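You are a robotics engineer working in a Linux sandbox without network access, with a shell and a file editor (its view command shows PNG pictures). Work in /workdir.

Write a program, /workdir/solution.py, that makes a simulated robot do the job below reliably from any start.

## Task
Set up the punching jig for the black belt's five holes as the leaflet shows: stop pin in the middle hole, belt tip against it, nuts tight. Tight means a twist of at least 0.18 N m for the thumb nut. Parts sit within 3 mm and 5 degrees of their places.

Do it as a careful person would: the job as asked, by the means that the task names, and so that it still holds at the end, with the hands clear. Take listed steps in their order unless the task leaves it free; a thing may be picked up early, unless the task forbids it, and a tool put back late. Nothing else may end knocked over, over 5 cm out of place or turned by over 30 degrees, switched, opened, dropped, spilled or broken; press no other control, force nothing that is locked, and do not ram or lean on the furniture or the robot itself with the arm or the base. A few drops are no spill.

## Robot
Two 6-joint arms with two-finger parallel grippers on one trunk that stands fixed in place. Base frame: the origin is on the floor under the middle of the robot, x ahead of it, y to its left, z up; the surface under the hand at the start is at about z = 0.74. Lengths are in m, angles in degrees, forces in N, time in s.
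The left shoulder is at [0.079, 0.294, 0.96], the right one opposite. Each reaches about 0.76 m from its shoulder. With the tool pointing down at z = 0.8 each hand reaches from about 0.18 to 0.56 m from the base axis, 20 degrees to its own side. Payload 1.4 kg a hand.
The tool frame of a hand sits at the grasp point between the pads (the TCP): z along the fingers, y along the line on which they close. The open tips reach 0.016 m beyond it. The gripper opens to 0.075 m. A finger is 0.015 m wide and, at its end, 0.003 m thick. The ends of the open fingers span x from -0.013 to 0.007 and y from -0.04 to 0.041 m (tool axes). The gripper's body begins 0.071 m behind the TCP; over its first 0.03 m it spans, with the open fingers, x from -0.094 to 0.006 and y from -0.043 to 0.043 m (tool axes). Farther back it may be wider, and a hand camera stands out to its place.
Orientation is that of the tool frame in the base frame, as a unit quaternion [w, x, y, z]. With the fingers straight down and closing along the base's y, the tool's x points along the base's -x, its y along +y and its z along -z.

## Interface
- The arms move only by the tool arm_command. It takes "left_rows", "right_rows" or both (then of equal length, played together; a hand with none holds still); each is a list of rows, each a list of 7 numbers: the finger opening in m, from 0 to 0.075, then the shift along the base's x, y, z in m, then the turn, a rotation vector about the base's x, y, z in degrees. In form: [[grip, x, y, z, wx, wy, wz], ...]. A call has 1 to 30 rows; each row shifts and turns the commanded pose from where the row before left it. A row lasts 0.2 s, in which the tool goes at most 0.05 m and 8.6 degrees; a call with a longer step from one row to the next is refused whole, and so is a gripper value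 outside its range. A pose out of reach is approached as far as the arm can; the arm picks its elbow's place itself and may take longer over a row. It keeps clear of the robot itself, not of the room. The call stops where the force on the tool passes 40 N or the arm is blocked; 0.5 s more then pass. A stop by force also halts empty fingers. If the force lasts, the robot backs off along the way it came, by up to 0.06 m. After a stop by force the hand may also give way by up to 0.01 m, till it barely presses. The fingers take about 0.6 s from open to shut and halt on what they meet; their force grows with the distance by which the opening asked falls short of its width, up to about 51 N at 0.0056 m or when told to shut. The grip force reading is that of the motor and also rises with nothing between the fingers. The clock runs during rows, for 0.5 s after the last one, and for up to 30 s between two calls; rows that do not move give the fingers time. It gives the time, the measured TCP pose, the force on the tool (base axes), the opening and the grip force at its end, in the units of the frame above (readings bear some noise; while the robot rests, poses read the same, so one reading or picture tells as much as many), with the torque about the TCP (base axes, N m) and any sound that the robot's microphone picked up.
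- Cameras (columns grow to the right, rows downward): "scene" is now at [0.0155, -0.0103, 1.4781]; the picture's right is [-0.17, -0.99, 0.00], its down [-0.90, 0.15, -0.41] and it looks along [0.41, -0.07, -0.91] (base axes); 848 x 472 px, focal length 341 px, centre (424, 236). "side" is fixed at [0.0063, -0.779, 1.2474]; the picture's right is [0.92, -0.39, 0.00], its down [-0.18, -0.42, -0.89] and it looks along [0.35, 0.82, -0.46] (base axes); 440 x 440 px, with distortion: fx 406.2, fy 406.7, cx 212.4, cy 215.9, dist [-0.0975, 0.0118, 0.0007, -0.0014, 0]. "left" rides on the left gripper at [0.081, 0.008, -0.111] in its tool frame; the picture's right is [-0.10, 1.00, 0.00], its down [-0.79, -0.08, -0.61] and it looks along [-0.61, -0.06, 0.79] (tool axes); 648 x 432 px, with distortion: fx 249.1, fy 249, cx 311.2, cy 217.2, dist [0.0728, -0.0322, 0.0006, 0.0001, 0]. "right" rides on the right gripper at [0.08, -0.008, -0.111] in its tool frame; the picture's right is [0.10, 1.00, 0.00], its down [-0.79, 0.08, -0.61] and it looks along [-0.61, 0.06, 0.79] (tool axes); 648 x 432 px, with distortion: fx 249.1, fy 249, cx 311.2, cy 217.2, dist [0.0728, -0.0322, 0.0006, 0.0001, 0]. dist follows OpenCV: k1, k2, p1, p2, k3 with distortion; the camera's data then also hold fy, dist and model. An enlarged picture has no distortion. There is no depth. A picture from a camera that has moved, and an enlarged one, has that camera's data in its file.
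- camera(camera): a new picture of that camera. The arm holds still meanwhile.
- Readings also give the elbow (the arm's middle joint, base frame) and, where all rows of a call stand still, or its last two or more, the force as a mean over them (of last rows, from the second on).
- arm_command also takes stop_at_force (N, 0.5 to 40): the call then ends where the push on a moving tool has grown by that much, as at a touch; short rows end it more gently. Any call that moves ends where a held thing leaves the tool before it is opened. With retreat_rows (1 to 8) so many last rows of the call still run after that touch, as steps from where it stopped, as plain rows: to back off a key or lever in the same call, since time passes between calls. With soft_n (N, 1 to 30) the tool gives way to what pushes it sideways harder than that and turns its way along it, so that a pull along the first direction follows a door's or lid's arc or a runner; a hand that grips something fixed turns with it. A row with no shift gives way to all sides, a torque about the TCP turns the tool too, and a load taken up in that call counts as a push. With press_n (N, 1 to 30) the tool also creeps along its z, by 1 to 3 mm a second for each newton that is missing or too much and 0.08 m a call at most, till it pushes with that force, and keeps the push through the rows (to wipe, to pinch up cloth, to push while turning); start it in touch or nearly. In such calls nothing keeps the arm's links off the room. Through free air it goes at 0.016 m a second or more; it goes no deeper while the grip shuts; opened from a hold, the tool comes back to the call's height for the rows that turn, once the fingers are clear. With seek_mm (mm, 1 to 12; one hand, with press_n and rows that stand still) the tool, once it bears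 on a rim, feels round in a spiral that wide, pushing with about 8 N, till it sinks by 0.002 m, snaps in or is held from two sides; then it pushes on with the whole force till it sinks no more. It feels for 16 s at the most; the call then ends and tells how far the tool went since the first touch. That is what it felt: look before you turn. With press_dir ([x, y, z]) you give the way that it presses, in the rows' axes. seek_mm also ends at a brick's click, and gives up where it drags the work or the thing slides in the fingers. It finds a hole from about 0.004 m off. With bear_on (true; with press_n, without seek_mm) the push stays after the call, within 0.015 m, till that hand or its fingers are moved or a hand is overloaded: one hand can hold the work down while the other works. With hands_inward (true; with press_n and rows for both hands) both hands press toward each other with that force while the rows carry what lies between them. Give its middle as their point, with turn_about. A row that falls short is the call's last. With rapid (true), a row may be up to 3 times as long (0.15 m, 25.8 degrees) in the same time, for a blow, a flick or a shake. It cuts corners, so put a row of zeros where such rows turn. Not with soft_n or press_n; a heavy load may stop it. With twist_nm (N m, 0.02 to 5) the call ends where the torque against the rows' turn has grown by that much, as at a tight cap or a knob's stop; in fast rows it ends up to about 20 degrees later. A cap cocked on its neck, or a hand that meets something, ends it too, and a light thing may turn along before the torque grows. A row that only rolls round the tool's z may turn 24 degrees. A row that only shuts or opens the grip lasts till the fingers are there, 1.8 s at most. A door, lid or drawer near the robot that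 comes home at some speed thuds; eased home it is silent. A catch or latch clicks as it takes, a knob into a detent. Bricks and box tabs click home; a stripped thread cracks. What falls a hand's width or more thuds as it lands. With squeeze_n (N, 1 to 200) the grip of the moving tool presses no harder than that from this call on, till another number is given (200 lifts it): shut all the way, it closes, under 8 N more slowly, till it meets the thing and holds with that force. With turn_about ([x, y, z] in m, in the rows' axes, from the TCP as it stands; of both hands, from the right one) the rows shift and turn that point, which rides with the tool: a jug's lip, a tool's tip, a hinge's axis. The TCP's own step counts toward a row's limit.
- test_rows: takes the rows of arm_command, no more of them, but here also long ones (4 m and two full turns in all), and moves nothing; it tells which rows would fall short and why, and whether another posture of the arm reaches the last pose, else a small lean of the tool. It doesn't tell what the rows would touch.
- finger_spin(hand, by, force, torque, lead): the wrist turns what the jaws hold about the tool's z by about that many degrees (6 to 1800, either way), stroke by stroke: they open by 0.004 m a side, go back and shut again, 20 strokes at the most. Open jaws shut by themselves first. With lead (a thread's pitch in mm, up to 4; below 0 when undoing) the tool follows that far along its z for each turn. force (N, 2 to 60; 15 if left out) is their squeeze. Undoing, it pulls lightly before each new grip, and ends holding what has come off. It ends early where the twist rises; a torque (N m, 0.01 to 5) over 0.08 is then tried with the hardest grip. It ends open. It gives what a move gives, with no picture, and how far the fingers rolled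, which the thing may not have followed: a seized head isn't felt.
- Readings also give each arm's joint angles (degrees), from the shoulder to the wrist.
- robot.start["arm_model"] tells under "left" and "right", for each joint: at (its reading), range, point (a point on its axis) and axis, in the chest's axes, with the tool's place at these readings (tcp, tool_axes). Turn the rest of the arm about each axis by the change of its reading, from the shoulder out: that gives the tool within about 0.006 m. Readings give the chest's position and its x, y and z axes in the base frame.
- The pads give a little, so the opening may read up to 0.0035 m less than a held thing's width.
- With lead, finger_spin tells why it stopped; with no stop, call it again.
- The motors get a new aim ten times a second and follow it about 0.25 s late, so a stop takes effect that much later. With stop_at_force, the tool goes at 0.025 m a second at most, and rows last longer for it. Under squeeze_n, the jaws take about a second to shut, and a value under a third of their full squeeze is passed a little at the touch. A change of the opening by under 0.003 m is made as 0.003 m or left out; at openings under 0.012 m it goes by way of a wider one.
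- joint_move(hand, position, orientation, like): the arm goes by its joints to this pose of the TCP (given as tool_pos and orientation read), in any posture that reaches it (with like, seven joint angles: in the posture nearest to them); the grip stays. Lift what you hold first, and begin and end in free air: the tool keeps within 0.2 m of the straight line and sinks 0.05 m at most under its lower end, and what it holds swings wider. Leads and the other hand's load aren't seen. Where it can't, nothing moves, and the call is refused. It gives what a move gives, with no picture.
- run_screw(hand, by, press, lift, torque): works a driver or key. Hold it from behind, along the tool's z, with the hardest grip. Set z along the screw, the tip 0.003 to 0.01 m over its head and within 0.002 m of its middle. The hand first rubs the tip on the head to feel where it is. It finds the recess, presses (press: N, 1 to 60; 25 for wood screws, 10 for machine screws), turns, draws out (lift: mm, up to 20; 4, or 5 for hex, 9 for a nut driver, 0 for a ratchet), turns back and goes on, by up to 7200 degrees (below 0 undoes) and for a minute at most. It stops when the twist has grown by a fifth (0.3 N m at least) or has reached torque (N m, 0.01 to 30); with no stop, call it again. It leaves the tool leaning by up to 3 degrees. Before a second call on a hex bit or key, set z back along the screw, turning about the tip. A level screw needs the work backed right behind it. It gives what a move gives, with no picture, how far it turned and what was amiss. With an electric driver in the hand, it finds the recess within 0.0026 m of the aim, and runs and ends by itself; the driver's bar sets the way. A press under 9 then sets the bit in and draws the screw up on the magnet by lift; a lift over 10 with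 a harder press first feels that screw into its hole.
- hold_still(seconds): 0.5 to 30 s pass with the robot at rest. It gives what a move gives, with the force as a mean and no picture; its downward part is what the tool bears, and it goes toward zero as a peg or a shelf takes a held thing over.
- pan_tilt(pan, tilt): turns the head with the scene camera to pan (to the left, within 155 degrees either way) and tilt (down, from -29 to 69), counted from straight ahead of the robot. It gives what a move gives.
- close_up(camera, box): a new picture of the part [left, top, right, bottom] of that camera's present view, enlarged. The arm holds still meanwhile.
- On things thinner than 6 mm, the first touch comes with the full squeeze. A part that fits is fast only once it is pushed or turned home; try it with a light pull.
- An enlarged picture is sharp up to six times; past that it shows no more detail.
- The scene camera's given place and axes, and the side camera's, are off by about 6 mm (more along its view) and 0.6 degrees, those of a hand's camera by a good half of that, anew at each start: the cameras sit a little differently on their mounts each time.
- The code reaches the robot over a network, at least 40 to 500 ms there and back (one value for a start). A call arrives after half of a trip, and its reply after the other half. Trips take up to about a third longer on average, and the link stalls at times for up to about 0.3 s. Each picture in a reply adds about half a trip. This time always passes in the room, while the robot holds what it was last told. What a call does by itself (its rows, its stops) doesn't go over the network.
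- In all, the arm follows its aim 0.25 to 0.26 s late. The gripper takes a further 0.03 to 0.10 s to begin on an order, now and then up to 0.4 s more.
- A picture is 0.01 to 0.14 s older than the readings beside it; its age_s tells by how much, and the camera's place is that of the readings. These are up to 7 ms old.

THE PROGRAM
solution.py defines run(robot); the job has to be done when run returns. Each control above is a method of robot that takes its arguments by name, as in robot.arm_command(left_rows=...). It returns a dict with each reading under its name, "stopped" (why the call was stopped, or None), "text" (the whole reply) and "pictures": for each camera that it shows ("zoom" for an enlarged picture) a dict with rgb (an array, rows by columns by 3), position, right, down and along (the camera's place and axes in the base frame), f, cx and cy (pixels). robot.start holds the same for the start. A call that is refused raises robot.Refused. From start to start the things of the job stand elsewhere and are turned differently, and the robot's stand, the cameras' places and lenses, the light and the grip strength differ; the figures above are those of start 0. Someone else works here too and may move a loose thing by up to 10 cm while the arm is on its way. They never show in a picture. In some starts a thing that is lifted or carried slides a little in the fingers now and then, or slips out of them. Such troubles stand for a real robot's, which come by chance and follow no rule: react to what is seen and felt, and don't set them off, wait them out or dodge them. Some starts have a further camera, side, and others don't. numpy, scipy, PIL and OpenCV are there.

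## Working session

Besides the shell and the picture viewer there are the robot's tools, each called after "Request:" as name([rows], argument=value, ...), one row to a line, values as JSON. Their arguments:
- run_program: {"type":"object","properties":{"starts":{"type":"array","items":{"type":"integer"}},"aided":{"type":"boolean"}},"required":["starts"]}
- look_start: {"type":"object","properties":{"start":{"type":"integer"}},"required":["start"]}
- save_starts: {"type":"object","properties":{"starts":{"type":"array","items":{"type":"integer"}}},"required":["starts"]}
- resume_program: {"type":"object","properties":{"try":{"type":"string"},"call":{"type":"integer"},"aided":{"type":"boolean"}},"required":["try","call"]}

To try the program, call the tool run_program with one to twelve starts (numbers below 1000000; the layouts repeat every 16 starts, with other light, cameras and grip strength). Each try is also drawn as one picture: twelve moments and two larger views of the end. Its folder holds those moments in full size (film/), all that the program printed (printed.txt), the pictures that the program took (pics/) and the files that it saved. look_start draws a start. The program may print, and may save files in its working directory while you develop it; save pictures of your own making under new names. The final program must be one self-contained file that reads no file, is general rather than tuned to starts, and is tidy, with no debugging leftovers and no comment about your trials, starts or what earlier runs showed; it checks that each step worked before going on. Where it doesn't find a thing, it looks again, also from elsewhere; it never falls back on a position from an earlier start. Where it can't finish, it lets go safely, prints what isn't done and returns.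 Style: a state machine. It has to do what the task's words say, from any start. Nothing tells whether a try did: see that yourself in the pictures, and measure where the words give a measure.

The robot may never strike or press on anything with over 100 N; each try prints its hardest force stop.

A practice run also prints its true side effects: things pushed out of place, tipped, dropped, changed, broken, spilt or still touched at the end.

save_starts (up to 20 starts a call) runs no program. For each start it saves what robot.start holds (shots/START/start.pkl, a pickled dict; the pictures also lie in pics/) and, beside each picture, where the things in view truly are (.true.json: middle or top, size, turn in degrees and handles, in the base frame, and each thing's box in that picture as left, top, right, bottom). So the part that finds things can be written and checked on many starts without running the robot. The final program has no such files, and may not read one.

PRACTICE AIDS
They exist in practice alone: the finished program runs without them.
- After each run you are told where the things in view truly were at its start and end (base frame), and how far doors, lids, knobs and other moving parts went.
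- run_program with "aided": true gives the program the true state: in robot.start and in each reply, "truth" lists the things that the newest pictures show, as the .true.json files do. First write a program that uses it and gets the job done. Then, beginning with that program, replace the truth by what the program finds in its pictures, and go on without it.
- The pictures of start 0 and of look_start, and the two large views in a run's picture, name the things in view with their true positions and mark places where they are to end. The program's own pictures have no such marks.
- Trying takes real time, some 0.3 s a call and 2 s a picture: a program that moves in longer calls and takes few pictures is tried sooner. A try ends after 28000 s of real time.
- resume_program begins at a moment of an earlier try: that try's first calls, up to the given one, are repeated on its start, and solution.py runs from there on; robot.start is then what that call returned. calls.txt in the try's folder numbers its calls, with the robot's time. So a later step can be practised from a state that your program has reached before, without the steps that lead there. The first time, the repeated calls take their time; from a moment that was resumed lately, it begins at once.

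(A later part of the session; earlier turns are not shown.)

```bash
cd /workdir && cat src/e_arm.py src/f_bench.py
```

```text
# ---------------------------------------------------------------- the robot

class Trouble(Exception):
    """A step did not go as planned."""


class Link:
    """Passes calls on to the robot and keeps its newest readings."""

    def __init__(self, robot):
        self.robot, self.readings = robot, robot.start

    def call(self, control, **arguments):
        try:
            reply = getattr(self.robot, control)(**arguments)
        except self.robot.Refused as refusal:
            raise Trouble(f"{control} was refused: {refusal}")
        if "left_tool_pos" in reply:
            self.readings = reply
        return reply

    def close_up(self, camera, whole, points, most=6.0):
        """An enlarged picture that holds the points; whole is the camera's full view."""
        uv = np.clip(whole.project(points), 0, whole.size)
        low, high = uv.min(0) - 6, uv.max(0) + 6
        size = whole.size * np.clip(((high - low) / whole.size).max(), 1 / most, 0.98)
        corner = np.clip((low + high - size) / 2, 0, whole.size - size)
        area = [int(v) for v in (*corner, *(corner + size))]
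        return self.call("close_up", camera=camera, box=area)["pictures"]["zoom"]


# What makes the true hand and its camera differ from the readings: the joints' zeros, their sag for
# each metre of lever, the camera's seat, the arm's stand, and play that changes as the arm moves.
ZEROS, SAG, SEAT, STAND, PLAY = (slice(6 * k, 6 * k + 6) for k in range(5))
STEP_UNITS = np.repeat([MM, DEG], 3)
ERROR_MEAN = np.r_[np.zeros(6), 0, 0.8, 1.5, 4, 10, 0, np.zeros(18)]
ERROR_SPREAD = np.r_[1, 1, 1, 2, 2, 2.5, 0, 1, 2, 3, 4, 0, 3, 3, 3, 0.2, 0.2, 0.2,
                     8, 8, 2, 0.05, 0.05, 0.5, 0.7, 0.7, 0.6, 0.13, 0.13, 0.15]
BENCH_MIDDLE = shift(0.45, 0, TABLE)
ROW_LENGTH, ROW_TURN, ROWS_PER_CALL = 0.03, 7.0, 30


def camera_seat(side):
    s = 1 if side == "left" else -1
    axes = np.array([[-0.1 * s, 1, 0], [-0.79, -0.078 * s, -0.612], [-0.61, -0.061 * s, 0.79]]).T
    return pose((0.0805, 0.008 * s, -0.111), Rotation.from_matrix(axes).as_matrix()) @ turn("y", -0.13)


class Arm:
    """One arm, moved in true poses; a Kalman filter learns its errors from what its camera sees."""

    def __init__(self, link, side):
        self.link, self.side = link, side
        self.error, self.cov = ERROR_MEAN.copy(), np.diag(ERROR_SPREAD ** 2)
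        self.whole = View(link.robot.start["pictures"][side])
        self.nominal_seat = camera_seat(side)
        self.grip = FULL_OPENING
        self.calibrated = False

    def read(self, name):
        return np.asarray(self.link.readings[f"{self.side}_{name}"], float)

    @property
    def reading(self):
        return pose(self.read("tool_pos"), Rotation.from_quat(np.roll(self.read("orientation"), -1)).as_matrix())

    @property
    def opening(self):
        return float(self.read("grip_width"))

    @property
    def tool(self):
        return self.tool_by(self.error)

    @property
    def camera(self):
        return self.tool @ self.seat_by(self.error)

    def seat_by(self, error):
        return self.nominal_seat @ nudge(error[SEAT] * STEP_UNITS)

    def stand_by(self, error):
        return BENCH_MIDDLE @ nudge(error[STAND] * STEP_UNITS) @ inv(BENCH_MIDDLE)

    def tool_by(self, error):
        q = joints_for(self.side, self.reading)
        q = q + error[ZEROS] + error[SAG] * levers(self.side, q)
        return self.stand_by(error) @ arm_frames(self.side, q)[-1] @ nudge(error[PLAY] * STEP_UNITS)

    def joints_at(self, T):
        """The joint readings at which the tool truly has that pose."""
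        error = self.error
        q = joints_for(self.side, inv(self.stand_by(error)) @ T @ inv(nudge(error[PLAY] * STEP_UNITS)))
        return q - error[ZEROS] - error[SAG] * levers(self.side, q - error[ZEROS])

    def reading_at(self, T):
        return arm_frames(self.side, np.clip(self.joints_at(T), JOINT_LOW, JOINT_HIGH))[-1]

    def margin(self, T):
        """Degrees that the nearest joint would keep from the end of its range."""
        q = joints_for(self.side, T) - self.error[ZEROS]
        return min((q - JOINT_LOW).min(), (JOINT_HIGH - q).min())

    # -- seeing

    def look(self, points, most=6.0):
        self.whole.camera = self.camera
        return View(self.link.close_up(self.side, self.whole, points, most), self.whole.camera)

    def learn(self, views, solids, placed, others=(), least=0.45):
        """Fit something whose pose is known; placed(error) is that pose in the camera's frame."""
        known = placed(self.error)
        H = np.stack([step_of(inv(known) @ placed(self.error + 0.01 * e)) for e in np.eye(len(self.error))], 1) / 0.01
        expected = H @ self.cov @ H.T + spread(0.12, 0.03)
        T = self.camera @ known
        found = fit(views, solids, T, expected, others)
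        if found.quality > least:
            gain = self.cov @ H.T @ inv(expected)
            self.error = self.error + gain @ step_of(inv(T) @ found.pose)
            self.cov = self.cov - gain @ (expected - found.cov) @ gain.T
            for view in views:
                view.camera = self.camera
        return found.quality > least

    def learn_from(self, views, solids, T, others=()):
        return self.learn(views, solids, lambda error: inv(self.tool_by(error) @ self.seat_by(error)) @ T, others)

    def learn_seat(self):
        fingers = finger_solids(self.opening, "finger")
        view = self.look(apply(self.tool, [(0, s * 0.05, z) for s in SIGNS for z in (0.03, -0.025)]))
        return self.learn([view], fingers, lambda error: inv(self.seat_by(error)))

    def loosen(self, share):
        """Forget that share of what is known of the play."""
        keep = np.ones(len(self.error))
        keep[PLAY] = np.sqrt(1 - share)
        self.error = self.error * keep
        self.cov = self.cov * np.outer(keep, keep) + np.diag((1 - keep ** 2) * ERROR_SPREAD ** 2)

    # -- moving

    def send(self, rows, **options):
        """Run rows of (shift, turn); the reason is returned if the robot stops them."""
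        before = self.reading
        rows = [[float(v) for v in (self.grip, *row)] for row in rows]
        stopped = None
        while rows and not stopped:
            stopped = self.link.call("arm_command", **{f"{self.side}_rows": rows[:ROWS_PER_CALL]}, **options)["stopped"]
            rows = rows[ROWS_PER_CALL:]
        distance, angle = gap(before, self.reading)
        self.loosen(1 - np.exp(-0.04 - distance / 0.08 - angle / 25))
        return stopped

    def drive(self, path, length=ROW_LENGTH, **options):
        """Shift the arm's aim as from the path's first pose through the others."""
        rows, readings = [], [self.reading_at(T) for T in path]
        for A, B in zip(readings, readings[1:]):
            distance, angle = gap(A, B)
            count = int(max(distance / length, angle / ROW_TURN)) + 1
            rows += [np.r_[B[:3, 3] - A[:3, 3], rotation_vector(B[:3, :3] @ A[:3, :3].T) / DEG] / count] * count
        return self.send(rows + [np.zeros(6)], **options)

    def move(self, path, length=ROW_LENGTH):
        """Go through free air along the poses."""
        stopped = self.drive([self.tool] + path, length)
        if stopped:
            raise Trouble(f"the {self.side} arm was stopped: {stopped}")

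    def glide(self, T, length=ROW_LENGTH):
        A = self.tool
        distance, angle = gap(A, T)
        count = int(max(distance / length, angle / ROW_TURN) * 1.05) + 1
        self.move([blend(A, T, (k + 1) / count) for k in range(count)], length)

    def settle(self, T, within=0.6 * MM, length=ROW_LENGTH):
        """Go straight to the pose and correct by the readings till the tool rests there."""
        for _ in range(5):
            distance, angle = gap(self.tool, T)
            if distance < within and angle < within / MM * 0.4:
                break
            self.glide(T, length)

    def set_grip(self, opening, **options):
        self.grip = float(np.clip(opening, 0, FULL_OPENING))
        return self.send([np.zeros(6)] * 2, **options)

    def parking_pose(self):
        s = 1 if self.side == "left" else -1
        return shift(0.14, 0.55 * s, 0.98) @ turn("z", 60 * s) @ DOWN


def swing(side, A, B):
    """The sweep from A to B in steps of one row."""
    for count in itertools.count(1):
        path = sweep(side, A, B, count)
        steps = np.array([gap(a, b) for a, b in zip([A] + path, path)])
        if np.all(steps < (0.95 * ROW_LENGTH, 0.95 * ROW_TURN)):
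            return path


# ---------------------------------------------------------------- the bench

class Thing:
    """A part of the job. seat: its place in the jig's frame. pose: where it was last seen, if anywhere."""

    def __init__(self, kind, x, y, z):
        self.kind, self.seat = kind, shift(x * MM, y * MM, z * MM)
        self.pose = None
        self.placed = False
        self.tries = 0

    @property
    def body(self):
        return self.kind.solids, self.pose


def things_in_order():
    guide_top = BLOCK_TOP + 28
    belt_top = BED_TOP + 3.4
    return [Thing(PAD, 0, 0, PLATE_TOP + 5),
            Thing(PIN, STOP_X, 0, BED_TOP + 6),
            Thing(BELT, STOP_X + 8 + 126, 0, BED_TOP + 30),
            Thing(GUIDE, 0, 0, guide_top - 14),
            *(Thing(NUT, x, y, guide_top + 7) for x, y in STUDS),
            *(Thing(PUNCH, HOLE_PITCH * k, 0, belt_top + 36) for k in range(-2, 3)),
            Thing(BAR, 0, 0, belt_top + 72 + 9)]


class Relief:
    """The height of all that stands on the table, on a grid of 1 mm."""

    CORNER, SHAPE = np.array([-0.1, -0.9]), (1000, 1800)
    TIGHT, ROOMY = 1, 6

    def __init__(self, clutter, bodies):
        self.height = cv2.resize(clutter, self.SHAPE[::-1], interpolation=cv2.INTER_NEAREST)
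        for solids, T in bodies:
            for solid in solids:
                if not solid.flat:
                    self.add(solid.moved(T))
        self.widened = {side: cv2.dilate(self.height, cv2.getStructuringElement(cv2.MORPH_ELLIPSE, (2 * side + 1,) * 2))
                        for side in (self.TIGHT, self.ROOMY)}

    def cells(self, points):
        return np.clip(((points[:, :2] - self.CORNER) / MM + 0.5).astype(int), 0, np.array(self.SHAPE) - 1).T

    def add(self, solid):
        i, j = self.cells(solid.corners)
        area = np.s_[i.min():i.max() + 1, j.min():j.max() + 1]
        x, y = np.mgrid[area] * MM + self.CORNER[:, None, None]
        top, bottom = np.full(x.shape, 9.0), np.zeros(x.shape)
        for a, b, c, d in solid.planes:
            z = -(a * x + b * y + d) / (c if abs(c) > 1e-6 else 1e-6)
            top, bottom = (top, np.maximum(bottom, z)) if c < -1e-6 else (np.minimum(top, z), bottom)
        self.height[area] = np.maximum(self.height[area], np.where(top >= bottom, top, 0))

    def room(self, points, side):
        """How far the points could sink before one came within `side` mm of something."""
        return (points[:, 2] - self.widened[side][tuple(self.cells(points))]).min()


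def clutter_in(view, known):
    """Heights, on a grid of 4 mm, of whatever the view shows beside the table and the known bodies."""
    tone = cv2.GaussianBlur(view.tone, (0, 0), 0.7) - table_tone(view)
    other = ((np.abs(tone[..., 1]) > 0.1) | (np.abs(tone[..., 2]) > 0.16)).astype(np.uint8)
    for solids, T in known:
        other &= 1 - cv2.dilate(silhouette(view, solids, T, np.zeros(2), view.size), np.ones((7, 7), np.uint8))
    other = cv2.morphologyEx(other, cv2.MORPH_OPEN, np.ones((3, 3), np.uint8))
    other = cv2.morphologyEx(other, cv2.MORPH_CLOSE, np.ones((7, 7), np.uint8))
    x, y = (np.indices(np.array(Relief.SHAPE) // 4) + 0.5) * 4 * MM + Relief.CORNER[:, None, None]
    height = np.zeros(x.shape, np.float32)
    alive = np.flatnonzero((x > 0.21) & ((np.abs(y) < 0.55) | (x > 0.36)))
    for z in np.arange(0.005, 0.3, 0.01):
        uv = np.clip(view.project(np.c_[x.flat[alive], y.flat[alive], np.full(len(alive), TABLE + z)]), 0, view.size - 1)
        alive = alive[other[uv[:, 1].round().astype(int), uv[:, 0].round().astype(int)] > 0]
        height.flat[alive] = z
    return TABLE + np.where(height > 0.08, height, 0.02 * (height > 0)).astype(np.float32)


def at_rest(kind, T):
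    """The pose made level if it is nearly one in which the thing rests; a round thing gets a level y."""
    for rest in kind.rests:
        across = np.cross(T[:3, 2], UP)
        if kind.round and norm(across) > 0.2:
            T = pose(T[:3, 3], np.c_[np.cross(-unit(across), T[:3, 2]), -unit(across), T[:3, 2]])
        level = pose(T[:3, 3]) @ turn("z", heading(T @ inv(rest))) @ pose(rot=rest[:3, :3])
        if gap(level, T)[1] < 4:
            return level
    return T


class Bench:
    """Where everything is, as the scene camera shows it."""

    def __init__(self, link):
        self.link = link
        self.things = things_in_order()
        self.jig = None
        self.furniture = {}
        self.trunk = np.eye(4)
        self.correction = np.eye(4)
        self.whole, self.tiles, self.clutter = None, [], None

    def goal(self, thing):
        return self.jig @ thing.seat

    def assembly(self, but=None):
        """The jig with what has been put on it, in the jig's frame."""
        return JIG.solids + [solid.moved(inv(self.jig) @ thing.pose) for thing in self.things
                             if thing.placed and thing is not but for solid in thing.kind.solids]

    def loose_bodies(self, but=None):
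        return [(kind.solids, T) for kind, T in self.furniture.items()] + [(TRUNK, self.trunk)] + [
            thing.body for thing in self.things if thing.pose is not None and not thing.placed and thing is not but]

    def bodies(self, but=None):
        return self.loose_bodies(but) + ([] if self.jig is None else [(self.assembly(but), self.jig)])

    def relief(self, but=None):
        return Relief(self.clutter, self.bodies(but))

    def view_of(self, picture):
        return View(picture, camera_pose(picture) @ self.correction)

    def look(self, points, most=5.0):
        return self.view_of(self.link.close_up("scene", self.whole, points, most))

    def take_pictures(self):
        self.whole = self.view_of(self.link.call("camera", camera="scene")["pictures"]["scene"])
        self.tiles = [self.look([(x, y + side, TABLE) for x in (0.13, 0.72) for side in (-0.2, 0.2)])
                      for y in (0.27, -0.3)]

    def find(self, kind, but=None, height=1.5):
        """The best fit of a thing of that kind that isn't known yet, or None."""
        known = self.bodies(but)
        guesses = sorted((guess for tile in self.tiles for guess in search(tile, kind, known)), key=lambda g: -g[0])
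        best, best_worth, view = None, 0.36, None
        for score, T in guesses[:10]:
            if score < best_worth:
                break
            corners = apply(T, kind.skin)
            if view is None or not view.inside(view.project(corners), 12).all():
                view = self.look(np.vstack([corners + 0.012, corners - 0.012]))
            found = fit([view], kind.solids, T, world_spread(T, (3, 3, height), (0.5, 0.5, 4)), known)
            if score * found.quality > best_worth:
                best, best_worth = found, score * found.quality
        return best

    def find_jig(self):
        """The jig lies flat on the table, which also tells how the camera is off."""
        found = self.find(JIG, height=8)
        if found is None:
            raise Trouble("the jig is not to be seen")
        self.jig = shift(*found.pose[:2, 3], TABLE) @ turn("z", heading(found.pose))
        self.correction = inv(self.whole.camera) @ self.jig @ inv(found.pose) @ self.whole.camera
        for view in [self.whole] + self.tiles:
            view.camera = view.camera @ self.correction

    def find_furniture(self):
        for kind in (RACK, HOLDER):
            found = self.find(kind)
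            if found is not None:
                self.furniture[kind] = at_rest(kind, found.pose)
        if RACK not in self.furniture:
            raise Trouble("the rack is not to be seen")
        holes = [self.furniture[RACK] @ shift(RACK_PITCH * k * MM, 0, 42 * MM) for k in range(-2, 3)]
        holes.sort(key=lambda T: gap(T, self.jig)[0])
        for thing, T in zip((thing for thing in self.things if thing.kind is PUNCH), holes):
            thing.pose = T

    def still_there(self, thing):
        tile = min(self.tiles, key=lambda tile: norm(tile.project(thing.pose[:3, 3]) - tile.centre))
        found = fit([tile], thing.kind.solids, thing.pose, world_spread(thing.pose, (2, 2, 1), (0.3, 0.3, 1)),
                    self.bodies(thing))
        return found.quality > 0.5

    def survey(self):
        """Bring the places of the loose things up to date."""
        loose = [thing for thing in self.things if not thing.placed]
        for thing in loose:
            if thing.pose is not None and thing.kind is not PUNCH and not self.still_there(thing):
                thing.pose = None
        for thing in loose:
            if thing.pose is None:
                found = self.find(thing.kind)
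                thing.pose = found and at_rest(thing.kind, found.pose)
        self.clutter = clutter_in(self.whole, self.bodies())
```

```bash
cd /workdir && cat src/g_plan.py src/h_job.py
```

```text
# ---------------------------------------------------------------- planning

# grip: the tool's pose in the thing's frame. source, target: the thing's pose, turned to suit that grip.
Transfer = namedtuple("Transfer", "arm grip source opening target final")
Hold = namedtuple("Hold", "arm grip cost")
Option = namedtuple("Option", "worth hold pose opening")
TILTS = (0, -10, 10, -20, 20, -30, 30, 38, 45, -38, -45, -52, 52, 60)
LETTING_GO = 5 * MM


def grips_for(kind, rough=False):
    """(cost, grip) of the ways to hold a thing. A tilt below zero lowers the fingers' heels.

    Rough grips only serve to shift a thing on the table: they may lean, or take a round thing end over.
    """
    flips = (0,) if len(kind.turns) > 1 else (0, 180)
    tilts, leans = TILTS, (0,)
    if rough:
        tilts, leans = (TILTS + (90, -90, 135, -135), leans) if kind.round else (tilts, (0, -7, 7, -13, 13))
    grips = []
    for (rank, pinch), flip, tilt, lean in itertools.product(enumerate(kind.pinches), flips, tilts, leans):
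        if not lean or pinch[2] + kind.width / 2 * np.tan(abs(lean) * DEG) < kind.skin[:, 2].max() + MM:
            grip = pose(pinch) @ turn("z", flip) @ turn("x", lean) @ DOWN @ turn("y", -tilt) @ pose(-PINCH)
            grips.append((0.12 * rank + 0.02 * min(abs(tilt), abs(abs(tilt) - 90)) + 0.08 * abs(lean), grip))
    return grips


def from_above(T):
    return T[2, 2] < -0.4 and abs(T[2, 1]) < 0.25


def rate(arm, T, rise, relief, skins):
    """(worth, opening) of working with the tool at T and up to `rise` above it, or None if it can't be."""
    if not from_above(T):
        return None
    margin = arm.margin(T)
    if margin < 3 or (margin := min(margin, arm.margin(raised(T, rise)))) < 3:
        return None
    for rank, (opening, skin) in enumerate(skins):
        points = apply(T, skin)
        if relief.room(points, Relief.TIGHT) > 1.2 * MM:
            roomy = relief.room(points, Relief.ROOMY) > 1.2 * MM
            return 0.05 * min(margin, 15) + 0.5 * roomy - 0.3 * rank, opening
    return None


def options_at(kind, T, rise, relief, extras, holds):
    """For each hold, the best turn of the thing at T for it, or None."""
    skins = [(kind.width + extra, hand_skin(kind.width + extra)) for extra in extras]
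    found = []
    for hold in holds:
        rated = ((rate(hold.arm, T @ turned @ hold.grip, rise, relief, skins), T @ turned) for turned in kind.turns)
        found.append(max((Option(rating[0], hold, turned, rating[1]) for rating, turned in rated if rating),
                         key=lambda option: option.worth, default=None))
    return found


def best_pair(picks, places, final):
    """(worth, transfer) of the best hold that serves at both ends, or None."""
    pairs = [(a.worth + b.worth - a.hold.cost, Transfer(a.hold.arm, a.hold.grip, a.pose, a.opening, b.pose, final))
             for a, b in zip(picks, places) if a and b]
    return max(pairs, key=lambda pair: pair[0], default=None)


def free_spots(kind, relief):
    """Poses in which the thing can be laid down between the arms."""
    rest = kind.rests[0]
    for x, y, yaw in itertools.product(np.arange(0.26, 0.52, 0.05), np.arange(-0.3, 0.31, 0.05),
                                       range(0, 360 if abs(rest[2, 2]) < 0.5 else 360 // len(kind.turns), 30)):
        T = shift(x, y, TABLE) @ turn("z", yaw) @ rest
        points = apply(T, kind.skin[::3])
        if all(relief.room(points + (a, b, 0), Relief.ROOMY) > -MM for a in (-0.01, 0.01) for b in (-0.01, 0.01)):
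            yield T


def plan_transfer(arms, thing, goal, relief):
    """The best way to take the thing to its goal, or else to a spot from which it can be taken there."""
    kind = thing.kind

    def holds(rough):
        return [Hold(arm, grip, cost) for arm in arms for cost, grip in grips_for(kind, rough)]

    def picks(T, among):
        return options_at(kind, T, 0.04, relief, (14 * MM, 7 * MM), among)

    def places(T, among, entry=0.0):
        return options_at(kind, T, entry + 0.015, relief, (LETTING_GO,), among)

    def works_at_rest(option):
        tools = (kind.rests[0] @ turned @ option.hold.grip for turned in kind.turns)
        return any(from_above(T) and apply(T, hand_skin(kind.width))[:, 2].min() > 1.2 * MM for T in tools)

    def shortlist(options):
        ranked = sorted((option for option in options if option), key=lambda option: option.hold.cost - option.worth)
        kept = list(itertools.islice(filter(works_at_rest, ranked), 6))
        return kept, [option.hold for option in kept]

    ends = places(goal, holds(False), kind.entry)
    direct = best_pair(picks(thing.pose, holds(False)), ends, True)
    if direct:
        return direct[1]

    (starts, first), (ends, second) = shortlist(picks(thing.pose, holds(True))), shortlist(ends)
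    best, best_worth = None, -np.inf
    for spot in free_spots(kind, relief) if starts and ends else ():
        down = best_pair(starts, places(spot, first), False)
        up = down and best_pair(picks(spot, second), ends, True)
        if up and (worth := down[0] + up[0] - gap(spot, thing.pose)[0]) > best_worth:
            best, best_worth = down[1], worth
    if best is None:
        raise Trouble(f"no way was found to take the {kind.name} to its place")
    return best


def route(arm, goal, skin, relief):
    """Legs (up, across, down) from the tool's pose to the goal, on which the skin keeps clear."""
    start = arm.tool

    def above(T, level):
        T = raised(T, max(level - T[2, 3], 0))
        return within_reach(arm.side, shift(max(0.24 - T[0, 3], 0) * (abs(T[1, 3]) < 0.5)) @ T, 4)

    def drawn_in(T):
        out = T[:3, 3] - arm_base(arm.side)
        return within_reach(arm.side, shift(*out[:2] * min(0.33 / norm(out[:2]) - 1, 0)) @ T, 4)

    best, best_room = None, -np.inf
    for rise, inward in itertools.product(np.arange(0, 0.14, 0.015), (False, True)):
        level = max(start[2, 3], goal[2, 3]) + rise
        stops = [above(start, level), above(goal, level)]
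        stops[1:1] = [drawn_in(T) for T in stops] if inward else []
        across = [within_reach(arm.side, T) for A, B in zip(stops, stops[1:]) for T in swing(arm.side, A, B)]
        dense = [blend(A, B, share) for A, B in zip([stops[0]] + across, across) for share in (0, 0.33, 0.67, 1)]
        room = min(relief.room(apply(T, skin), Relief.ROOMY) for T in dense)
        if room > best_room:
            best, best_room = (stops[0], across), room
        if room > 0.014:
            break
    if best_room < 0.002:
        raise Trouble(f"the {arm.side} arm has no clear way")
    return best


def travel(arm, goal, skin, relief):
    top, across = route(arm, goal, skin, relief)
    if gap(arm.tool, top)[0] > 2 * MM:
        arm.glide(top, 0.02)
    arm.move(across)
    arm.settle(within_reach(arm.side, goal), 2 * MM, 0.02)


# ---------------------------------------------------------------- the job

def vantage(arm, point, relief, unlike=(), distance=0.12):
    """A pose from which the hand's camera sees the point, turned away from the poses in `unlike`."""
    skin, options = hand_skin(FULL_OPENING), []
    for yaw, tilt, lean in itertools.product(range(0, 360, 20), (-30, -15, 0, 15, 30), (-25, 0, 25)):
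        T = pose(point) @ turn("z", yaw) @ DOWN @ turn("y", tilt) @ turn("x", lean) @ shift(-0.02, 0, -distance)
        if arm.margin(T) > 10 and arm.margin(raised(T, 0.03)) > 3 and relief.room(apply(T, skin), Relief.ROOMY) > 0.03:
            novelty = min([gap(T, other)[1] for other in unlike] + [85])
            effort = np.abs(joints_for(arm.side, T) - joints_for(arm.side, arm.tool)).max()
            options.append((novelty - 0.3 * (abs(tilt) + abs(lean)) - 0.05 * effort, T))
    if not options:
        raise Trouble(f"the {arm.side} arm can't look there")
    return max(options, key=lambda option: option[0])[1]


class Job:
    """The state machine: each state does its step and returns the next state."""

    def __init__(self, robot):
        self.link = Link(robot)
        self.arms = [Arm(self.link, side) for side in ("left", "right")]
        self.bench = Bench(self.link)
        self.thing = self.transfer = self.relief = None
        self.held = None  # the carried thing's pose in the tool's frame

    @property
    def arm(self):
        return self.transfer.arm

    def run(self, state=None):
        state = state or self.prepare
        while state:
            state = state()

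    # -- getting to know the bench and the arms

    def prepare(self):
        for arm in self.arms:
            arm.move(swing(arm.side, arm.tool, arm.parking_pose()))
        self.link.call("pan_tilt", pan=0, tilt=57)
        self.bench.take_pictures()
        self.bench.find_jig()
        self.bench.find_furniture()
        self.bench.survey()
        return self.calibrate

    def calibrate(self):
        relief = self.bench.relief()
        for arm in self.arms:
            used = []
            for _ in range(4):
                used.append(vantage(arm, self.bench.jig[:3, 3], relief, used))
                travel(arm, used[-1], hand_skin(FULL_OPENING), relief)
                arm.learn_seat()
                self.sight_jig(arm, [arm.look(apply(self.bench.jig, JIG.skin))])
            self.park(arm, relief)
        self.bench.trunk = blend(*(arm.stand_by(arm.error) for arm in self.arms), 0.5)
        return self.survey

    def park(self, arm, relief):
        if gap(arm.tool, arm.parking_pose())[0] > 0.03:
            arm.grip = FULL_OPENING
            travel(arm, arm.parking_pose(), hand_skin(FULL_OPENING), relief)

    def sight_jig(self, arm, views, but=None):
        others = self.bench.loose_bodies(self.thing) + [(hand_solids(arm.opening), arm.tool)]
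        if self.held is not None:
            others.append((self.thing.kind.solids, arm.tool @ self.held))
        return arm.learn_from(views, self.bench.assembly(but), self.bench.jig, others)

    def survey(self):
        relief = self.bench.relief()
        for arm in self.arms:
            self.park(arm, relief)
        self.bench.take_pictures()
        self.bench.survey()
        return self.plan

    # -- fetching a thing

    def plan(self):
        self.thing = next((thing for thing in self.bench.things if not thing.placed), None)
        if self.thing is None:
            return None
        self.relief = self.bench.relief(self.thing)
        self.transfer = plan_transfer(self.arms, self.thing, self.bench.goal(self.thing), self.relief)
        for arm in self.arms:
            if arm is not self.arm:
                self.park(arm, self.bench.relief())
        return self.approach

    def sight_thing(self, T, mm, degrees):
        """Fit the thing, lying near T, in a picture of the hand's camera."""
        arm, kind = self.arm, self.thing.kind
        points = apply(T, kind.skin)
        view = arm.look(np.vstack([points + 2.5 * mm[0] * MM, points - 2.5 * mm[0] * MM]))
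        others = self.bench.bodies(self.thing) + [(hand_solids(arm.opening), arm.tool)]
        return fit([view], kind.solids, T, world_spread(T, mm, degrees), others)

    def approach(self):
        arm, thing, transfer = self.arm, self.thing, self.transfer
        source = transfer.source
        top = apply(source, thing.kind.skin)[:, 2].max()
        low = top + 6 * MM - apply(source @ transfer.grip, hand_skin(FULL_OPENING)[:len(FINGER_SKIN)])[:, 2].min()
        arm.grip = FULL_OPENING
        travel(arm, raised(source @ transfer.grip, low + 0.035), hand_skin(FULL_OPENING), self.bench.relief())
        for mm, degrees in (((6, 6, 1.5), (0.6, 0.6, 5)), ((1.5, 1.5, 1), (0.5, 0.5, 1.5))):
            found = self.sight_thing(source, mm, degrees)
            if found.quality < 0.45:
                raise Trouble(f"the {thing.kind.name} is not where it was")
            source = level_like(found.pose, transfer.source, thing.kind)
            arm.grip = transfer.opening
            arm.settle(raised(source @ transfer.grip, low))
        thing.pose = source
        return self.grasp

    def grasp(self):
        arm, thing, kind = self.arm, self.thing, self.thing.kind
        T = thing.pose @ self.transfer.grip
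        arm.settle(T, length=0.008)
        arm.set_grip(0, squeeze_n=kind.squeeze)
        if not -4.5 * MM < arm.opening - kind.width < 2.5 * MM:
            raise Trouble(f"the {kind.name} is not between the fingers")
        self.held = between_pads(inv(arm.tool) @ thing.pose, self.transfer.grip)
        arm.glide(raised(arm.tool, 0.04), 0.012)
        self.sight_held([arm.look(apply(arm.tool @ self.held, kind.skin))], 1.5, 1.5)
        return self.carry

    def sight_held(self, views, mm, degrees):
        arm, kind = self.arm, self.thing.kind
        others = self.bench.bodies(self.thing) + [(hand_solids(arm.opening), arm.tool)]
        A = carry_step(inv(self.held) @ pose(PINCH))
        doubt = A @ spread(np.array([mm, 0.3, mm]), np.array([0.3, degrees, 0.3])) @ A.T
        found = fit(views, kind.solids, arm.tool @ self.held, doubt, others)
        if found.quality > 0.45:
            self.held = inv(arm.tool) @ found.pose
        return found.quality > 0.45

    # -- putting it in place

    def tool_for(self, height):
        """The tool's pose that holds the thing that high over its target."""
        return raised(self.transfer.target, height) @ inv(self.held)

    def carry(self):
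        arm, kind = self.arm, self.thing.kind
        skin = np.vstack([hand_skin(kind.width), apply(self.held, kind.skin)])
        travel(arm, self.tool_for(kind.entry * self.transfer.final + 0.015), skin, self.relief)
        return self.align if self.transfer.final else self.insert

    def align(self):
        arm, kind = self.arm, self.thing.kind
        for k in range(5):
            near = apply(self.transfer.target, [(a * 0.07, b * 0.05, 0) for a in SIGNS for b in SIGNS])
            views = [arm.look(near), arm.look(apply(arm.tool @ self.held, kind.skin) - (0, 0, 0.004), 4)]
            self.sight_jig(arm, views)
            self.sight_held(views, 0.7, 0.7)
            hover = self.tool_for(kind.entry + 3 * MM)
            if gap(arm.tool, hover)[0] < 0.6 * MM:
                break
            arm.settle(hover, 0.3 * MM, 0.008)
        return self.insert


def level_like(T, like, kind):
    """The seen pose T, but tilted as `like` is and, for a round thing, turned about its axis as that is."""
    if kind.round and abs(like[2, 2]) > 0.9:
        return pose(T[:3, 3], like[:3, :3])
    axis = 2 if kind.round else 0
    yaw = np.arctan2(T[1, axis], T[0, axis]) - np.arctan2(like[1, axis], like[0, axis])
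    return pose(T[:3, 3], rotation(UP * yaw) @ like[:3, :3])


def between_pads(held, grip):
    """The thing's pose in the tool's frame once the pads have centred and squared it."""
    planned = inv(grip)
    step = step_of(inv(pose(PINCH)) @ held @ grip @ pose(PINCH)) * (1, 0, 1, 0, 1, 0)
    return pose(PINCH) @ nudge(step) @ pose(-PINCH) @ planned
```

```bash
cd /workdir && cat exp/base3.py exp/debug.py exp/t1.py tools/dev.py tools/mont.py; ls runs; ls /tmp/*.py
```

```text
import pickle,time,os
from PIL import Image
np.set_printoptions(precision=2,suppress=True,linewidth=170)
LOG=[]
class L:
    def __init__(s,r): s.r=r; s.start=r.start; s.Refused=r.Refused; s.last=r.start; s.n=0
    def __getattr__(s,n):
        f=getattr(s.r,n)
        def g(**k):
            o=f(**k); s.n+=1
            if 'left_tool_pos' in o: s.last=o
            LOG.append(dict(n=s.n,name=n,args=k,out=o,state={a:b for a,b in s.last.items() if a!='pictures'}))
            return o
        return g
def save():
    out=[]
    for l in LOG:
        l=dict(l); l['out']=dict(l['out']); l['out']['pictures']={c:dict(p,rgb=cv2.imencode('.png',p['rgb'])[1]) for c,p in l['out'].get('pictures',{}).items()}; out.append(l)
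    pickle.dump(out,open('log.pkl','wb'))
DBG=open('debug.txt','w',buffering=1)
def dbg(*a): print(len(LOG),*a,file=DBG)
U6=np.r_[[MM]*3,[DEG]*3]
_fit=fit; NF=[0]; os.makedirs('fits',exist_ok=True)
def _name(solids):
    for k in (JIG,RACK,HOLDER,PAD,PIN,BELT,GUIDE,NUT,PUNCH,BAR):
        if solids[0] is k.solids[0]: return k.name.split()[-1]
    return solids[0].material
def fit(views,solids,T0,cov,others=()):
    f=_fit(views,solids,T0,cov,others); NF[0]+=1; n=_name(solids)
    d=np.r_[f.pose[:3,3]-T0[:3,3],rotation_vector(f.pose[:3,:3]@T0[:3,:3].T)]/U6
    scene=views[0].size[0]>700
    if not scene or f.quality<0.7 or len(views)>1 or views[0].f[0]>1000: dbg('  fit',NF[0],'S' if scene else 'H',n,'q%.2f'%f.quality,f.count,d)
    if not scene or views[0].f[0]>1000:
        ims=[]
        for v in views:
            im=v.rgb.copy(); e=visible_edges(v,solids,f.pose,others)
            if len(e.points):
                uv,nn=edge_normals(e,f.pose); off,m=edge_offsets(e,f.pose,3)
                for p,o,k in zip(uv,off,m):
                    q=(p+0.5).astype(int); im[max(q[1]-1,0):q[1]+1,max(q[0]-1,0):q[0]+1]=(0,255,0) if k>0.2 and abs(o)<1.5 else (255,255,0) if k>0.2 else (255,0,0)
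            ims.append(im)
        Image.fromarray(np.hstack(ims)).save('fits/%03d_%s.jpg'%(NF[0],n),quality=88)
        FITS.append(dict(n=NF[0],call=len(LOG),name=n,cams=[(v.call,v.camera.copy()) for v in views],T0=T0,cov=cov,fit=tuple(f),others=[(_name(s),len(s),T) for s,T in others]))
    return f
FITS=[]
_vi=View.__init__
def _init(self,*a,**k): _vi(self,*a,**k); self.call=len(LOG)
View.__init__=_init
def _wrap(name):
    f=getattr(Job,name)
    def g(self,*a,**k):
        dbg('==',name,self.thing and self.thing.kind.name,'t=%.0f'%self.link.readings['clock'])
        try: r=f(self,*a,**k)
        except Trouble as e: dbg('   TROUBLE',e); raise
        if name=='plan' and self.transfer and self.thing:
            p=self.transfer; dbg('   plan',p.arm.side,'tilt %.0f'%np.degrees(np.arctan2(-p.grip[2,0],-p.grip[2,2])),'pinch',apply(p.grip,PINCH)*1000,'open',p.opening,'final',p.final,joints_for(p.arm.side,p.source@p.grip).round(),joints_for(p.arm.side,p.target@p.grip).round())
        if name=='calibrate':
            for a in self.arms: dbg('   cal',a.side,a.error)
        return r
    g.__name__=name; setattr(Job,name,g)
for _n in 'prepare calibrate survey plan approach grasp carry align insert release check screw slide recover finish seek_hidden tighten regrip'.split():
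    if hasattr(Job,_n): _wrap(_n)
_settle=Arm.settle
def settle(self,T,*a,**k):
    n=len(LOG); _settle(self,T,*a,**k); dbg('  settle',len(LOG)-n,'calls, left',np.r_[T[:3,3]-self.tool[:3,3],rotation_vector(T[:3,:3]@self.tool[:3,:3].T)]/U6)
Arm.settle=settle
def finish_debug():
    save(); pickle.dump(FITS,open('fits.pkl','wb'))
def insert(self):
    arm=self.arm; T=self.tool_for(0); aim=arm.tool; z0=aim[2,3]
    dbg('opening',arm.opening,'force',arm.read('gripper_force'))
    while aim[2,3]>T[2,3]-0.006:
        d=0.0015 if aim[2,3]<T[2,3]+0.005 or aim[2,3]>z0-0.008 else 0.004
        s=arm.drive([aim,raised(aim,-d)]); aim=raised(aim,-d)
        dbg('   down aim %.1f is'%((aim[2,3]-T[2,3])*1e3),(arm.tool[:3,3]-T[:3,3])*1e3,arm.read('ft_force'),s)
        if arm.tool[2,3]-aim[2,3]>0.006: break
    for k in range(3):
        d=-0.0015;s=arm.drive([aim,raised(aim,-d)]); aim=raised(aim,-d)
        dbg('   up aim %.1f is'%((aim[2,3]-T[2,3])*1e3),(arm.tool[:3,3]-T[:3,3])*1e3,arm.read('ft_force'),s)
    arm.set_grip(self.thing.kind.width+LETTING_GO); dbg('   open',(arm.tool[:3,3]-T[:3,3])*1e3,arm.read('ft_force'),arm.opening)
    self.thing.pose=arm.tool@self.held; self.held=None
    arm.glide(raised(arm.tool,0.04),0.012); arm.set_grip(FULL_OPENING)
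    self.sight_jig(arm,[arm.look(apply(self.bench.jig,JIG.skin))])
    f=self.sight_thing(self.transfer.target,(2,2,1.5),(1,1,1)); self.thing.pose=self.transfer.target; self.thing.placed=True
    return self.survey if self.thing.kind is not GUIDE else None
Job.insert=insert
def run(robot):
    try: Job(L(robot)).run()
    finally: finish_debug()
import sys,json,glob,pickle,os
from PIL import Image
def load_src(*names):
    g={}
    for f in sorted(glob.glob('/workdir/src/*.py')):
        if not names or os.path.basename(f)[0] in names: exec(compile(open(f).read(),f,'exec'),g)
    return g
import numpy as np, cv2
def pic(f):
    f=f if f.endswith('.png') else glob.glob(f+'*.png')[0]
    p=json.load(open(f[:-4]+'.json')); p['rgb']=np.array(Image.open(f).convert('RGB')); return p
def overlay(g,view,items,others=(),sc=1,text=''):
    im=cv2.resize(view.rgb,None,fx=sc,fy=sc,interpolation=cv2.INTER_CUBIC)
    for solids,T in items:
        e=g['visible_edges'](view,solids,T,others)
        if len(e.points)==0: continue
        uv,n=g['edge_normals'](e,T); off,m=g['edge_offsets'](e,T,3)
        for p,o,k in zip(uv,off,m):
            c=(0,255,0) if k>0.2 and abs(o)<1.5 else (255,255,0) if k>0.2 else (255,0,0)
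            q=((p+0.5)*sc).astype(int); im[max(q[1]-1,0):q[1]+1,max(q[0]-1,0):q[0]+1]=c
    cv2.putText(im,text,(4,14),0,0.45,(255,0,255),1)
    return im
def sheet(ims,out,cols=3,sc=1):
    ims=[cv2.resize(i,None,fx=sc,fy=sc,interpolation=cv2.INTER_AREA) for i in ims]
    w=max(i.shape[1] for i in ims);h=max(i.shape[0] for i in ims);rows=(len(ims)+cols-1)//cols
    M=np.zeros((rows*h,cols*w,3),np.uint8)
    for k,i in enumerate(ims): M[k//cols*h:k//cols*h+i.shape[0],k%cols*w:k%cols*w+i.shape[1]]=i
    Image.fromarray(M).save(out)
def load_log(run):
    L=pickle.load(open(f'/workdir/runs/{run}/log.pkl','rb'))
    for l in L:
        for p in l['out'].get('pictures',{}).values(): p['rgb']=cv2.imdecode(p['rgb'],1)
    return L
def bundle(g,make,D,items,free,iters=4):
    """items: list of [views,T,cov,others]; refines dims D (mm) jointly with the poses."""
    G=type('G',(),g)
    for it in range(iters):
        S=make(D); Sk=[make({**D,k:D[k]+0.05}) for k in free]
        H=np.eye(len(free))*0.3; b=np.zeros(len(free)); rr=[]
        for item in items:
            views,T,cov,others=item[:4]
            r=g['fit'](views,S,T,cov,others); item[1]=T=r.pose
            A=[];B=[];O=[];W=[]
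            for v in views:
                eye=g['apply'](np.linalg.inv(T),v.eye)
                e=g['visible_edges'](v,S,T,others)
                if len(e.points)<8: continue
                off,m=g['edge_offsets'](e,T,4 if it<2 else 3); Jp=g['edge_jacobian'](e,T); uv,n=g['edge_normals'](e,T)
                # which solid/edge does each point belong to: nearest dense sample
                from scipy.spatial import cKDTree
                def dense(SS,ref):
                    out=[]
                    for s,s0 in zip(SS,ref):
                        if hasattr(s,'rims'):
                            rims=s.rims[1:] if s.flat else s.rims
                            P=[s.rim(z,rad,90)[0] for z,rad in rims]
                            if not s.flat: P+=[P[0]+(P[1]-P[0])*t for t in np.linspace(0.03,0.97,16)]
                            out+=P
                        else:
                            out+=[a+(c-a)*np.linspace(0.002,0.998,120)[:,None] for a,c in s.lines]
                    return np.vstack(out)
                P0=dense(S,S); idx=cKDTree(P0).query(e.points)[1]
                Jd=np.stack([((v.project(g['apply'](T,e.points+(dense(s,S)[idx]-P0[idx])))-uv)*n).sum(1)/0.05 for s in Sk],1)
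                A.append(Jp);B.append(Jd);O.append(off);W.append(m/(1+(off/2)**2)**2)
            if not A: continue
            A,B,O,W=np.vstack(A),np.vstack(B),np.hstack(O),np.hstack(W)
            Hp=A.T@(A*W[:,None])+np.linalg.inv(cov+1e-12*np.eye(6))*(item[4] if len(item)>4 else 1); C=B.T@(A*W[:,None])
            H+=B.T@(B*W[:,None])-C@np.linalg.solve(Hp,C.T); b+=B.T@(W*O)-C@np.linalg.solve(Hp,A.T@(W*O))
            rr.append((r.quality,np.sqrt(np.average(O**2,weights=W))))
        d=np.linalg.solve(H,b)
        for k,x in zip(free,d): D[k]+=x
        print(it,np.mean(rr,0).round(3),np.min(rr,0).round(2),{k:round(float(D[k]),2) for k in free})
    return D
import sys,numpy as np
from PIL import Image,ImageDraw
out=sys.argv[1];cols=int(sys.argv[2]);sc=float(sys.argv[3]);fs=sys.argv[4:]
ims=[Image.open(f).convert('RGB') for f in fs]
ims=[i.resize((int(i.width*sc),int(i.height*sc)),Image.LANCZOS) for i in ims]
w=max(i.width for i in ims);h=max(i.height for i in ims)
rows=(len(ims)+cols-1)//cols
M=Image.new('RGB',(w*cols,h*rows))
for k,i in enumerate(ims):
    ImageDraw.Draw(i).text((3,3),'/'.join(fs[k].split('/')[-3:]),fill=(255,0,255))
    M.paste(i,((k%cols)*w,(k//cols)*h))
M.save(out)
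002_start4
003_start1
004_start1
005_start1
006_start1
006_start13
006_start2
006_start4
007_start1
008_start0
008_start1
008_start10
008_start11
008_start13
008_start15
008_start6
008_start7
009_start10
010_start0
/tmp/a.py
/tmp/bp.py
/tmp/det.py
/tmp/jit.py
/tmp/k.py
/tmp/models.py
/tmp/mont.py
/tmp/plan.py
/tmp/sag.py
/tmp/t.py
/tmp/t2.py
```

```bash
cd /workdir && ls runs/010_start0 runs/010_start0/fits | head -120; ls runs/005_start1 runs/004_start1 | head -40; cat shots/0/pics/*scene*.true.json | head -c 3500
```

```text
runs/010_start0:
calls.txt
debug.txt
film
film.png
fits
fits.pkl
log.pkl
pics
printed.txt
solution.py

runs/010_start0/fits:
001_jig.jpg
002_jig.jpg
003_jig.jpg
004_jig.jpg
005_rack.jpg
006_holder.jpg
007_pad.jpg
008_pin.jpg
009_pin.jpg
010_pin.jpg
011_pin.jpg
012_belt.jpg
013_guide.jpg
014_nut.jpg
015_nut.jpg
016_nut.jpg
017_nut.jpg
018_nut.jpg
019_nut.jpg
020_nut.jpg
021_nut.jpg
022_nut.jpg
023_nut.jpg
024_nut.jpg
025_bar.jpg
026_bar.jpg
027_finger.jpg
028_jig.jpg
029_finger.jpg
030_jig.jpg
031_finger.jpg
032_jig.jpg
033_finger.jpg
034_jig.jpg
035_finger.jpg
036_jig.jpg
037_finger.jpg
038_jig.jpg
039_finger.jpg
040_jig.jpg
041_finger.jpg
042_jig.jpg
050_pin.jpg
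051_pin.jpg
052_pin.jpg
053_pin.jpg
054_nut.jpg
055_nut.jpg
056_nut.jpg
057_nut.jpg
058_nut.jpg
059_nut.jpg
060_nut.jpg
061_nut.jpg
062_pad.jpg
063_pad.jpg
064_pad.jpg
065_jig.jpg
066_pad.jpg
067_jig.jpg
068_pad.jpg
069_jig.jpg
070_pad.jpg
071_jig.jpg
072_pad.jpg
073_jig.jpg
074_pad.jpg
075_jig.jpg
076_pad.jpg
083_pin.jpg
084_pin.jpg
085_pin.jpg
086_pin.jpg
087_nut.jpg
088_nut.jpg
089_nut.jpg
090_nut.jpg
091_nut.jpg
092_nut.jpg
093_nut.jpg
094_nut.jpg
095_pin.jpg
096_pin.jpg
097_pin.jpg
098_jig.jpg
099_pin.jpg
100_jig.jpg
101_pin.jpg
102_jig.jpg
103_pin.jpg
104_jig.jpg
105_pin.jpg
106_jig.jpg
107_pin.jpg
108_jig.jpg
109_pin.jpg
115_nut.jpg
116_nut.jpg
117_nut.jpg
118_nut.jpg
119_nut.jpg
120_nut.jpg
121_nut.jpg
122_nut.jpg
123_belt.jpg
124_belt.jpg
125_belt.jpg
runs/004_start1:
calls.txt
film
film.png
log.pkl
pics
printed.txt
solution.py

runs/005_start1:
calls.txt
film
film.png
log.pkl
pics
printed.txt
solution.py
{"time_s": 0.0, "things": [{"name": "punching pad", "centre": [0.464, 0.278, 0.745], "size": [0.13, 0.025, 0.01], "yaw": 129.0, "tilt": 0, "foot_top_z": [0.74, 0.75], "box": [254, 197, 304, 236]}, {"name": "stop pin", "centre": [0.425, -0.262, 0.754], "size": [0.016, 0.016, 0.028], "yaw": 14.0, "tilt": 0, "foot_top_z": [0.74, 0.768], "box": [495, 191, 503, 200]}, {"name": "pointed belt blank", "centre": [0.243, -0.081, 0.77], "size": [0.252, 0.025, 0.06], "yaw": -108.0, "tilt": 0, "foot_top_z": [0.74, 0.8], "box": [386, 266, 499, 290]}, {"name": "punch guide", "centre": [0.267, 0.252, 0.754], "size": [0.15, 0.088, 0.028], "yaw": -64.0, "tilt": 0, "foot_top_z": [0.74, 0.768], "box": [247, 264, 331, 315]}, {"name": "drive punch", "centre": [0.47, -0.233, 0.782], "size": [0.01, 0.01, 0.072], "yaw": -90.0, "tilt": 0, "foot_top_z": [0.746, 0.818]}, {"name": "drive punch",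 "centre": [0.47, -0.269, 0.782], "size": [0.01, 0.01, 0.072], "yaw": -90.0, "tilt": 0, "foot_top_z": [0.746, 0.818], "box": [496, 164, 504, 178]}, {"name": "drive punch", "centre": [0.47, -0.305, 0.782], "size": [0.01, 0.01, 0.072], "yaw": -90.0, "tilt": 0, "foot_top_z": [0.746, 0.818], "box": [510, 162, 519, 176]}, {"name": "drive punch", "centre": [0.47, -0.341, 0.782], "size": [0.01, 0.01, 0.072], "yaw": -90.0, "tilt": 0, "foot_top_z": [0.746, 0.818], "box": [524, 160, 533, 174]}, {"name": "drive punch", "centre": [0.47, -0.377, 0.782], "size": [0.01, 0.01, 0.072], "yaw": -90.0, "tilt": 0, "foot_top_z": [0.746, 0.818], "box": [538, 158, 548, 172]}, {"name": "striking bar", "centre": [0.493, 0.168, 0.749], "size": [0.112, 0.022, 0.018], "yaw": 179.0, "tilt": 0, "foot_top_z": [0.74, 0.758], "box": [319, 176, 330, 219]}, {"name": "thumb nut", "centre": [0.329, -0.185, 0.747], "size": [0.026, 0.026, 0.014], "yaw": -115.0, "tilt": 0, "foot_top_z": [0.74, 0.754], "box": [471, 230, 482, 242]}, {"name": "thumb nut", "centre": [0.264, -0.359, 0.747], "size": [0.026, 0.026, 0.014], "yaw": -118.0, "tilt": 0, "foot_top_z": [0.74, 0.754], "box": [550, 244, 562, 256]}, {"name": "leather washer", "centre": [0.36, 0.433, 0.745], "size": [0.032, 0.032, 0.01], "yaw": -90.0, "tilt": 0, "foot_top_z": [0.74, 0.749], "box": [203, 257, 219, 271]}, {"name": "leather washer", "centre": [0.285, 0.433, 0.745], "size": [0.032, 0.032, 0.01], "yaw": -90.0, "tilt": 0, "foot_top_z": [0.74, 0.749], "box": [199, 288, 216, 303]}, {"name": "brass pommel", "centre": [0.435, 0.433, 0.749], "size": [0.034, 0.034, 0.018], "yaw": -90.0, "tilt": 0, "foot_top_z": [0.74, 0.758], "box": [205, 227, 222, 242]}, {"name": "leather washer", "centre": [0.36, 0.497, 0.745], "size": [0.032, 0.032, 0.01], "yaw": -90.0,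 "tilt": 0, "foot_top_z": [0.74, 0.749], "box": [173, 261, 190, 275]}]}
```

View /workdir/start0/pics/000_scene.png

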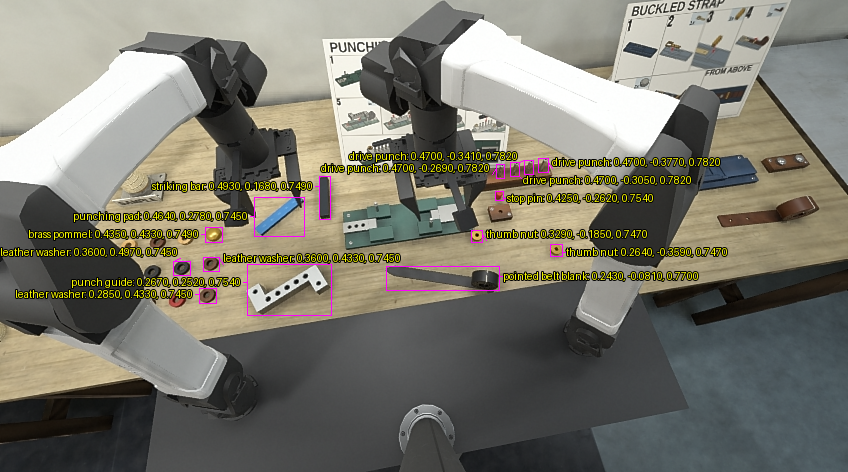

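```bash
cd /workdir && ls runs/*/pics | head -150; ls /tmp/*.png | head -40
```

```text
runs/002_start4/pics:
000_left.json
000_left.png
000_right.json
000_right.png
000_scene.json
000_scene.png
000_side.json
000_side.png
002_scene.json
002_scene.png
003_zoom.json
003_zoom.png
004_zoom.json
004_zoom.png

runs/003_start1/pics:
000_left.json
000_left.png
000_right.json
000_right.png
000_scene.json
000_scene.png
000_side.json
000_side.png
001_zoom.json
001_zoom.png
002_zoom.json
002_zoom.png
003_zoom.json
003_zoom.png
004_zoom.json
004_zoom.png
005_zoom.json
005_zoom.png
006_zoom.json
006_zoom.png
007_zoom.json
007_zoom.png
008_zoom.json
008_zoom.png
009_zoom.json
009_zoom.png
010_zoom.json
010_zoom.png
011_zoom.json
011_zoom.png

runs/004_start1/pics:
000_left.json
000_left.png
000_right.json
000_right.png
000_scene.json
000_scene.png
000_side.json
000_side.png

runs/005_start1/pics:
000_left.json
000_left.png
000_right.json
000_right.png
000_scene.json
000_scene.png
000_side.json
000_side.png
003_scene.json
003_scene.png
004_zoom.json
004_zoom.png
005_zoom.json
005_zoom.png
006_zoom.json
006_zoom.png
007_zoom.json
007_zoom.png
008_zoom.json
008_zoom.png
009_zoom.json
009_zoom.png
010_zoom.json
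010_zoom.png
013_left.json
013_left.png
014_zoom.json
014_zoom.png
016_left.json
016_left.png
017_zoom.json
017_zoom.png
020_left.json
020_left.png
021_zoom.json
021_zoom.png
023_left.json
023_left.png
024_zoom.json
024_zoom.png
027_left.json
027_left.png
028_zoom.json
028_zoom.png
030_left.json
030_left.png
031_zoom.json
031_zoom.png
034_left.json
034_left.png
035_zoom.json
035_zoom.png
037_left.json
037_left.png
038_zoom.json
038_zoom.png
042_left.json
042_left.png
043_zoom.json
043_zoom.png
045_left.json
045_left.png
046_zoom.json
046_zoom.png
049_left.json
049_left.png
050_zoom.json
050_zoom.png
052_scene.json
052_scene.png
053_zoom.json
053_zoom.png
054_side.json
054_side.png
055_zoom.json
055_zoom.png
057_scene.json
057_scene.png
058_zoom.json
058_zoom.png
059_side.json
059_side.png
060_zoom.json
060_zoom.png
062_scene.json
062_scene.png
063_zoom.json
063_zoom.png
064_side.json
064_side.png
065_zoom.json
/tmp/m.png
/tmp/m0.png
/tmp/m1.png
/tmp/m2.png
/tmp/m3.png
/tmp/n.png
```

```bash
cd /workdir && python tools/mont.py /tmp/m.png 3 0.6 runs/003_start1/pics/00[1-9]_zoom.png; cat runs/003_start1/calls.txt
```

```text
1 0.1 s close_up
2 0.4 s close_up
3 0.6 s close_up
4 0.8 s close_up
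5 1.1 s close_up
6 1.4 s close_up
7 1.6 s close_up
8 1.8 s close_up
9 2.1 s close_up
10 2.3 s close_up
11 2.6 s close_up
```

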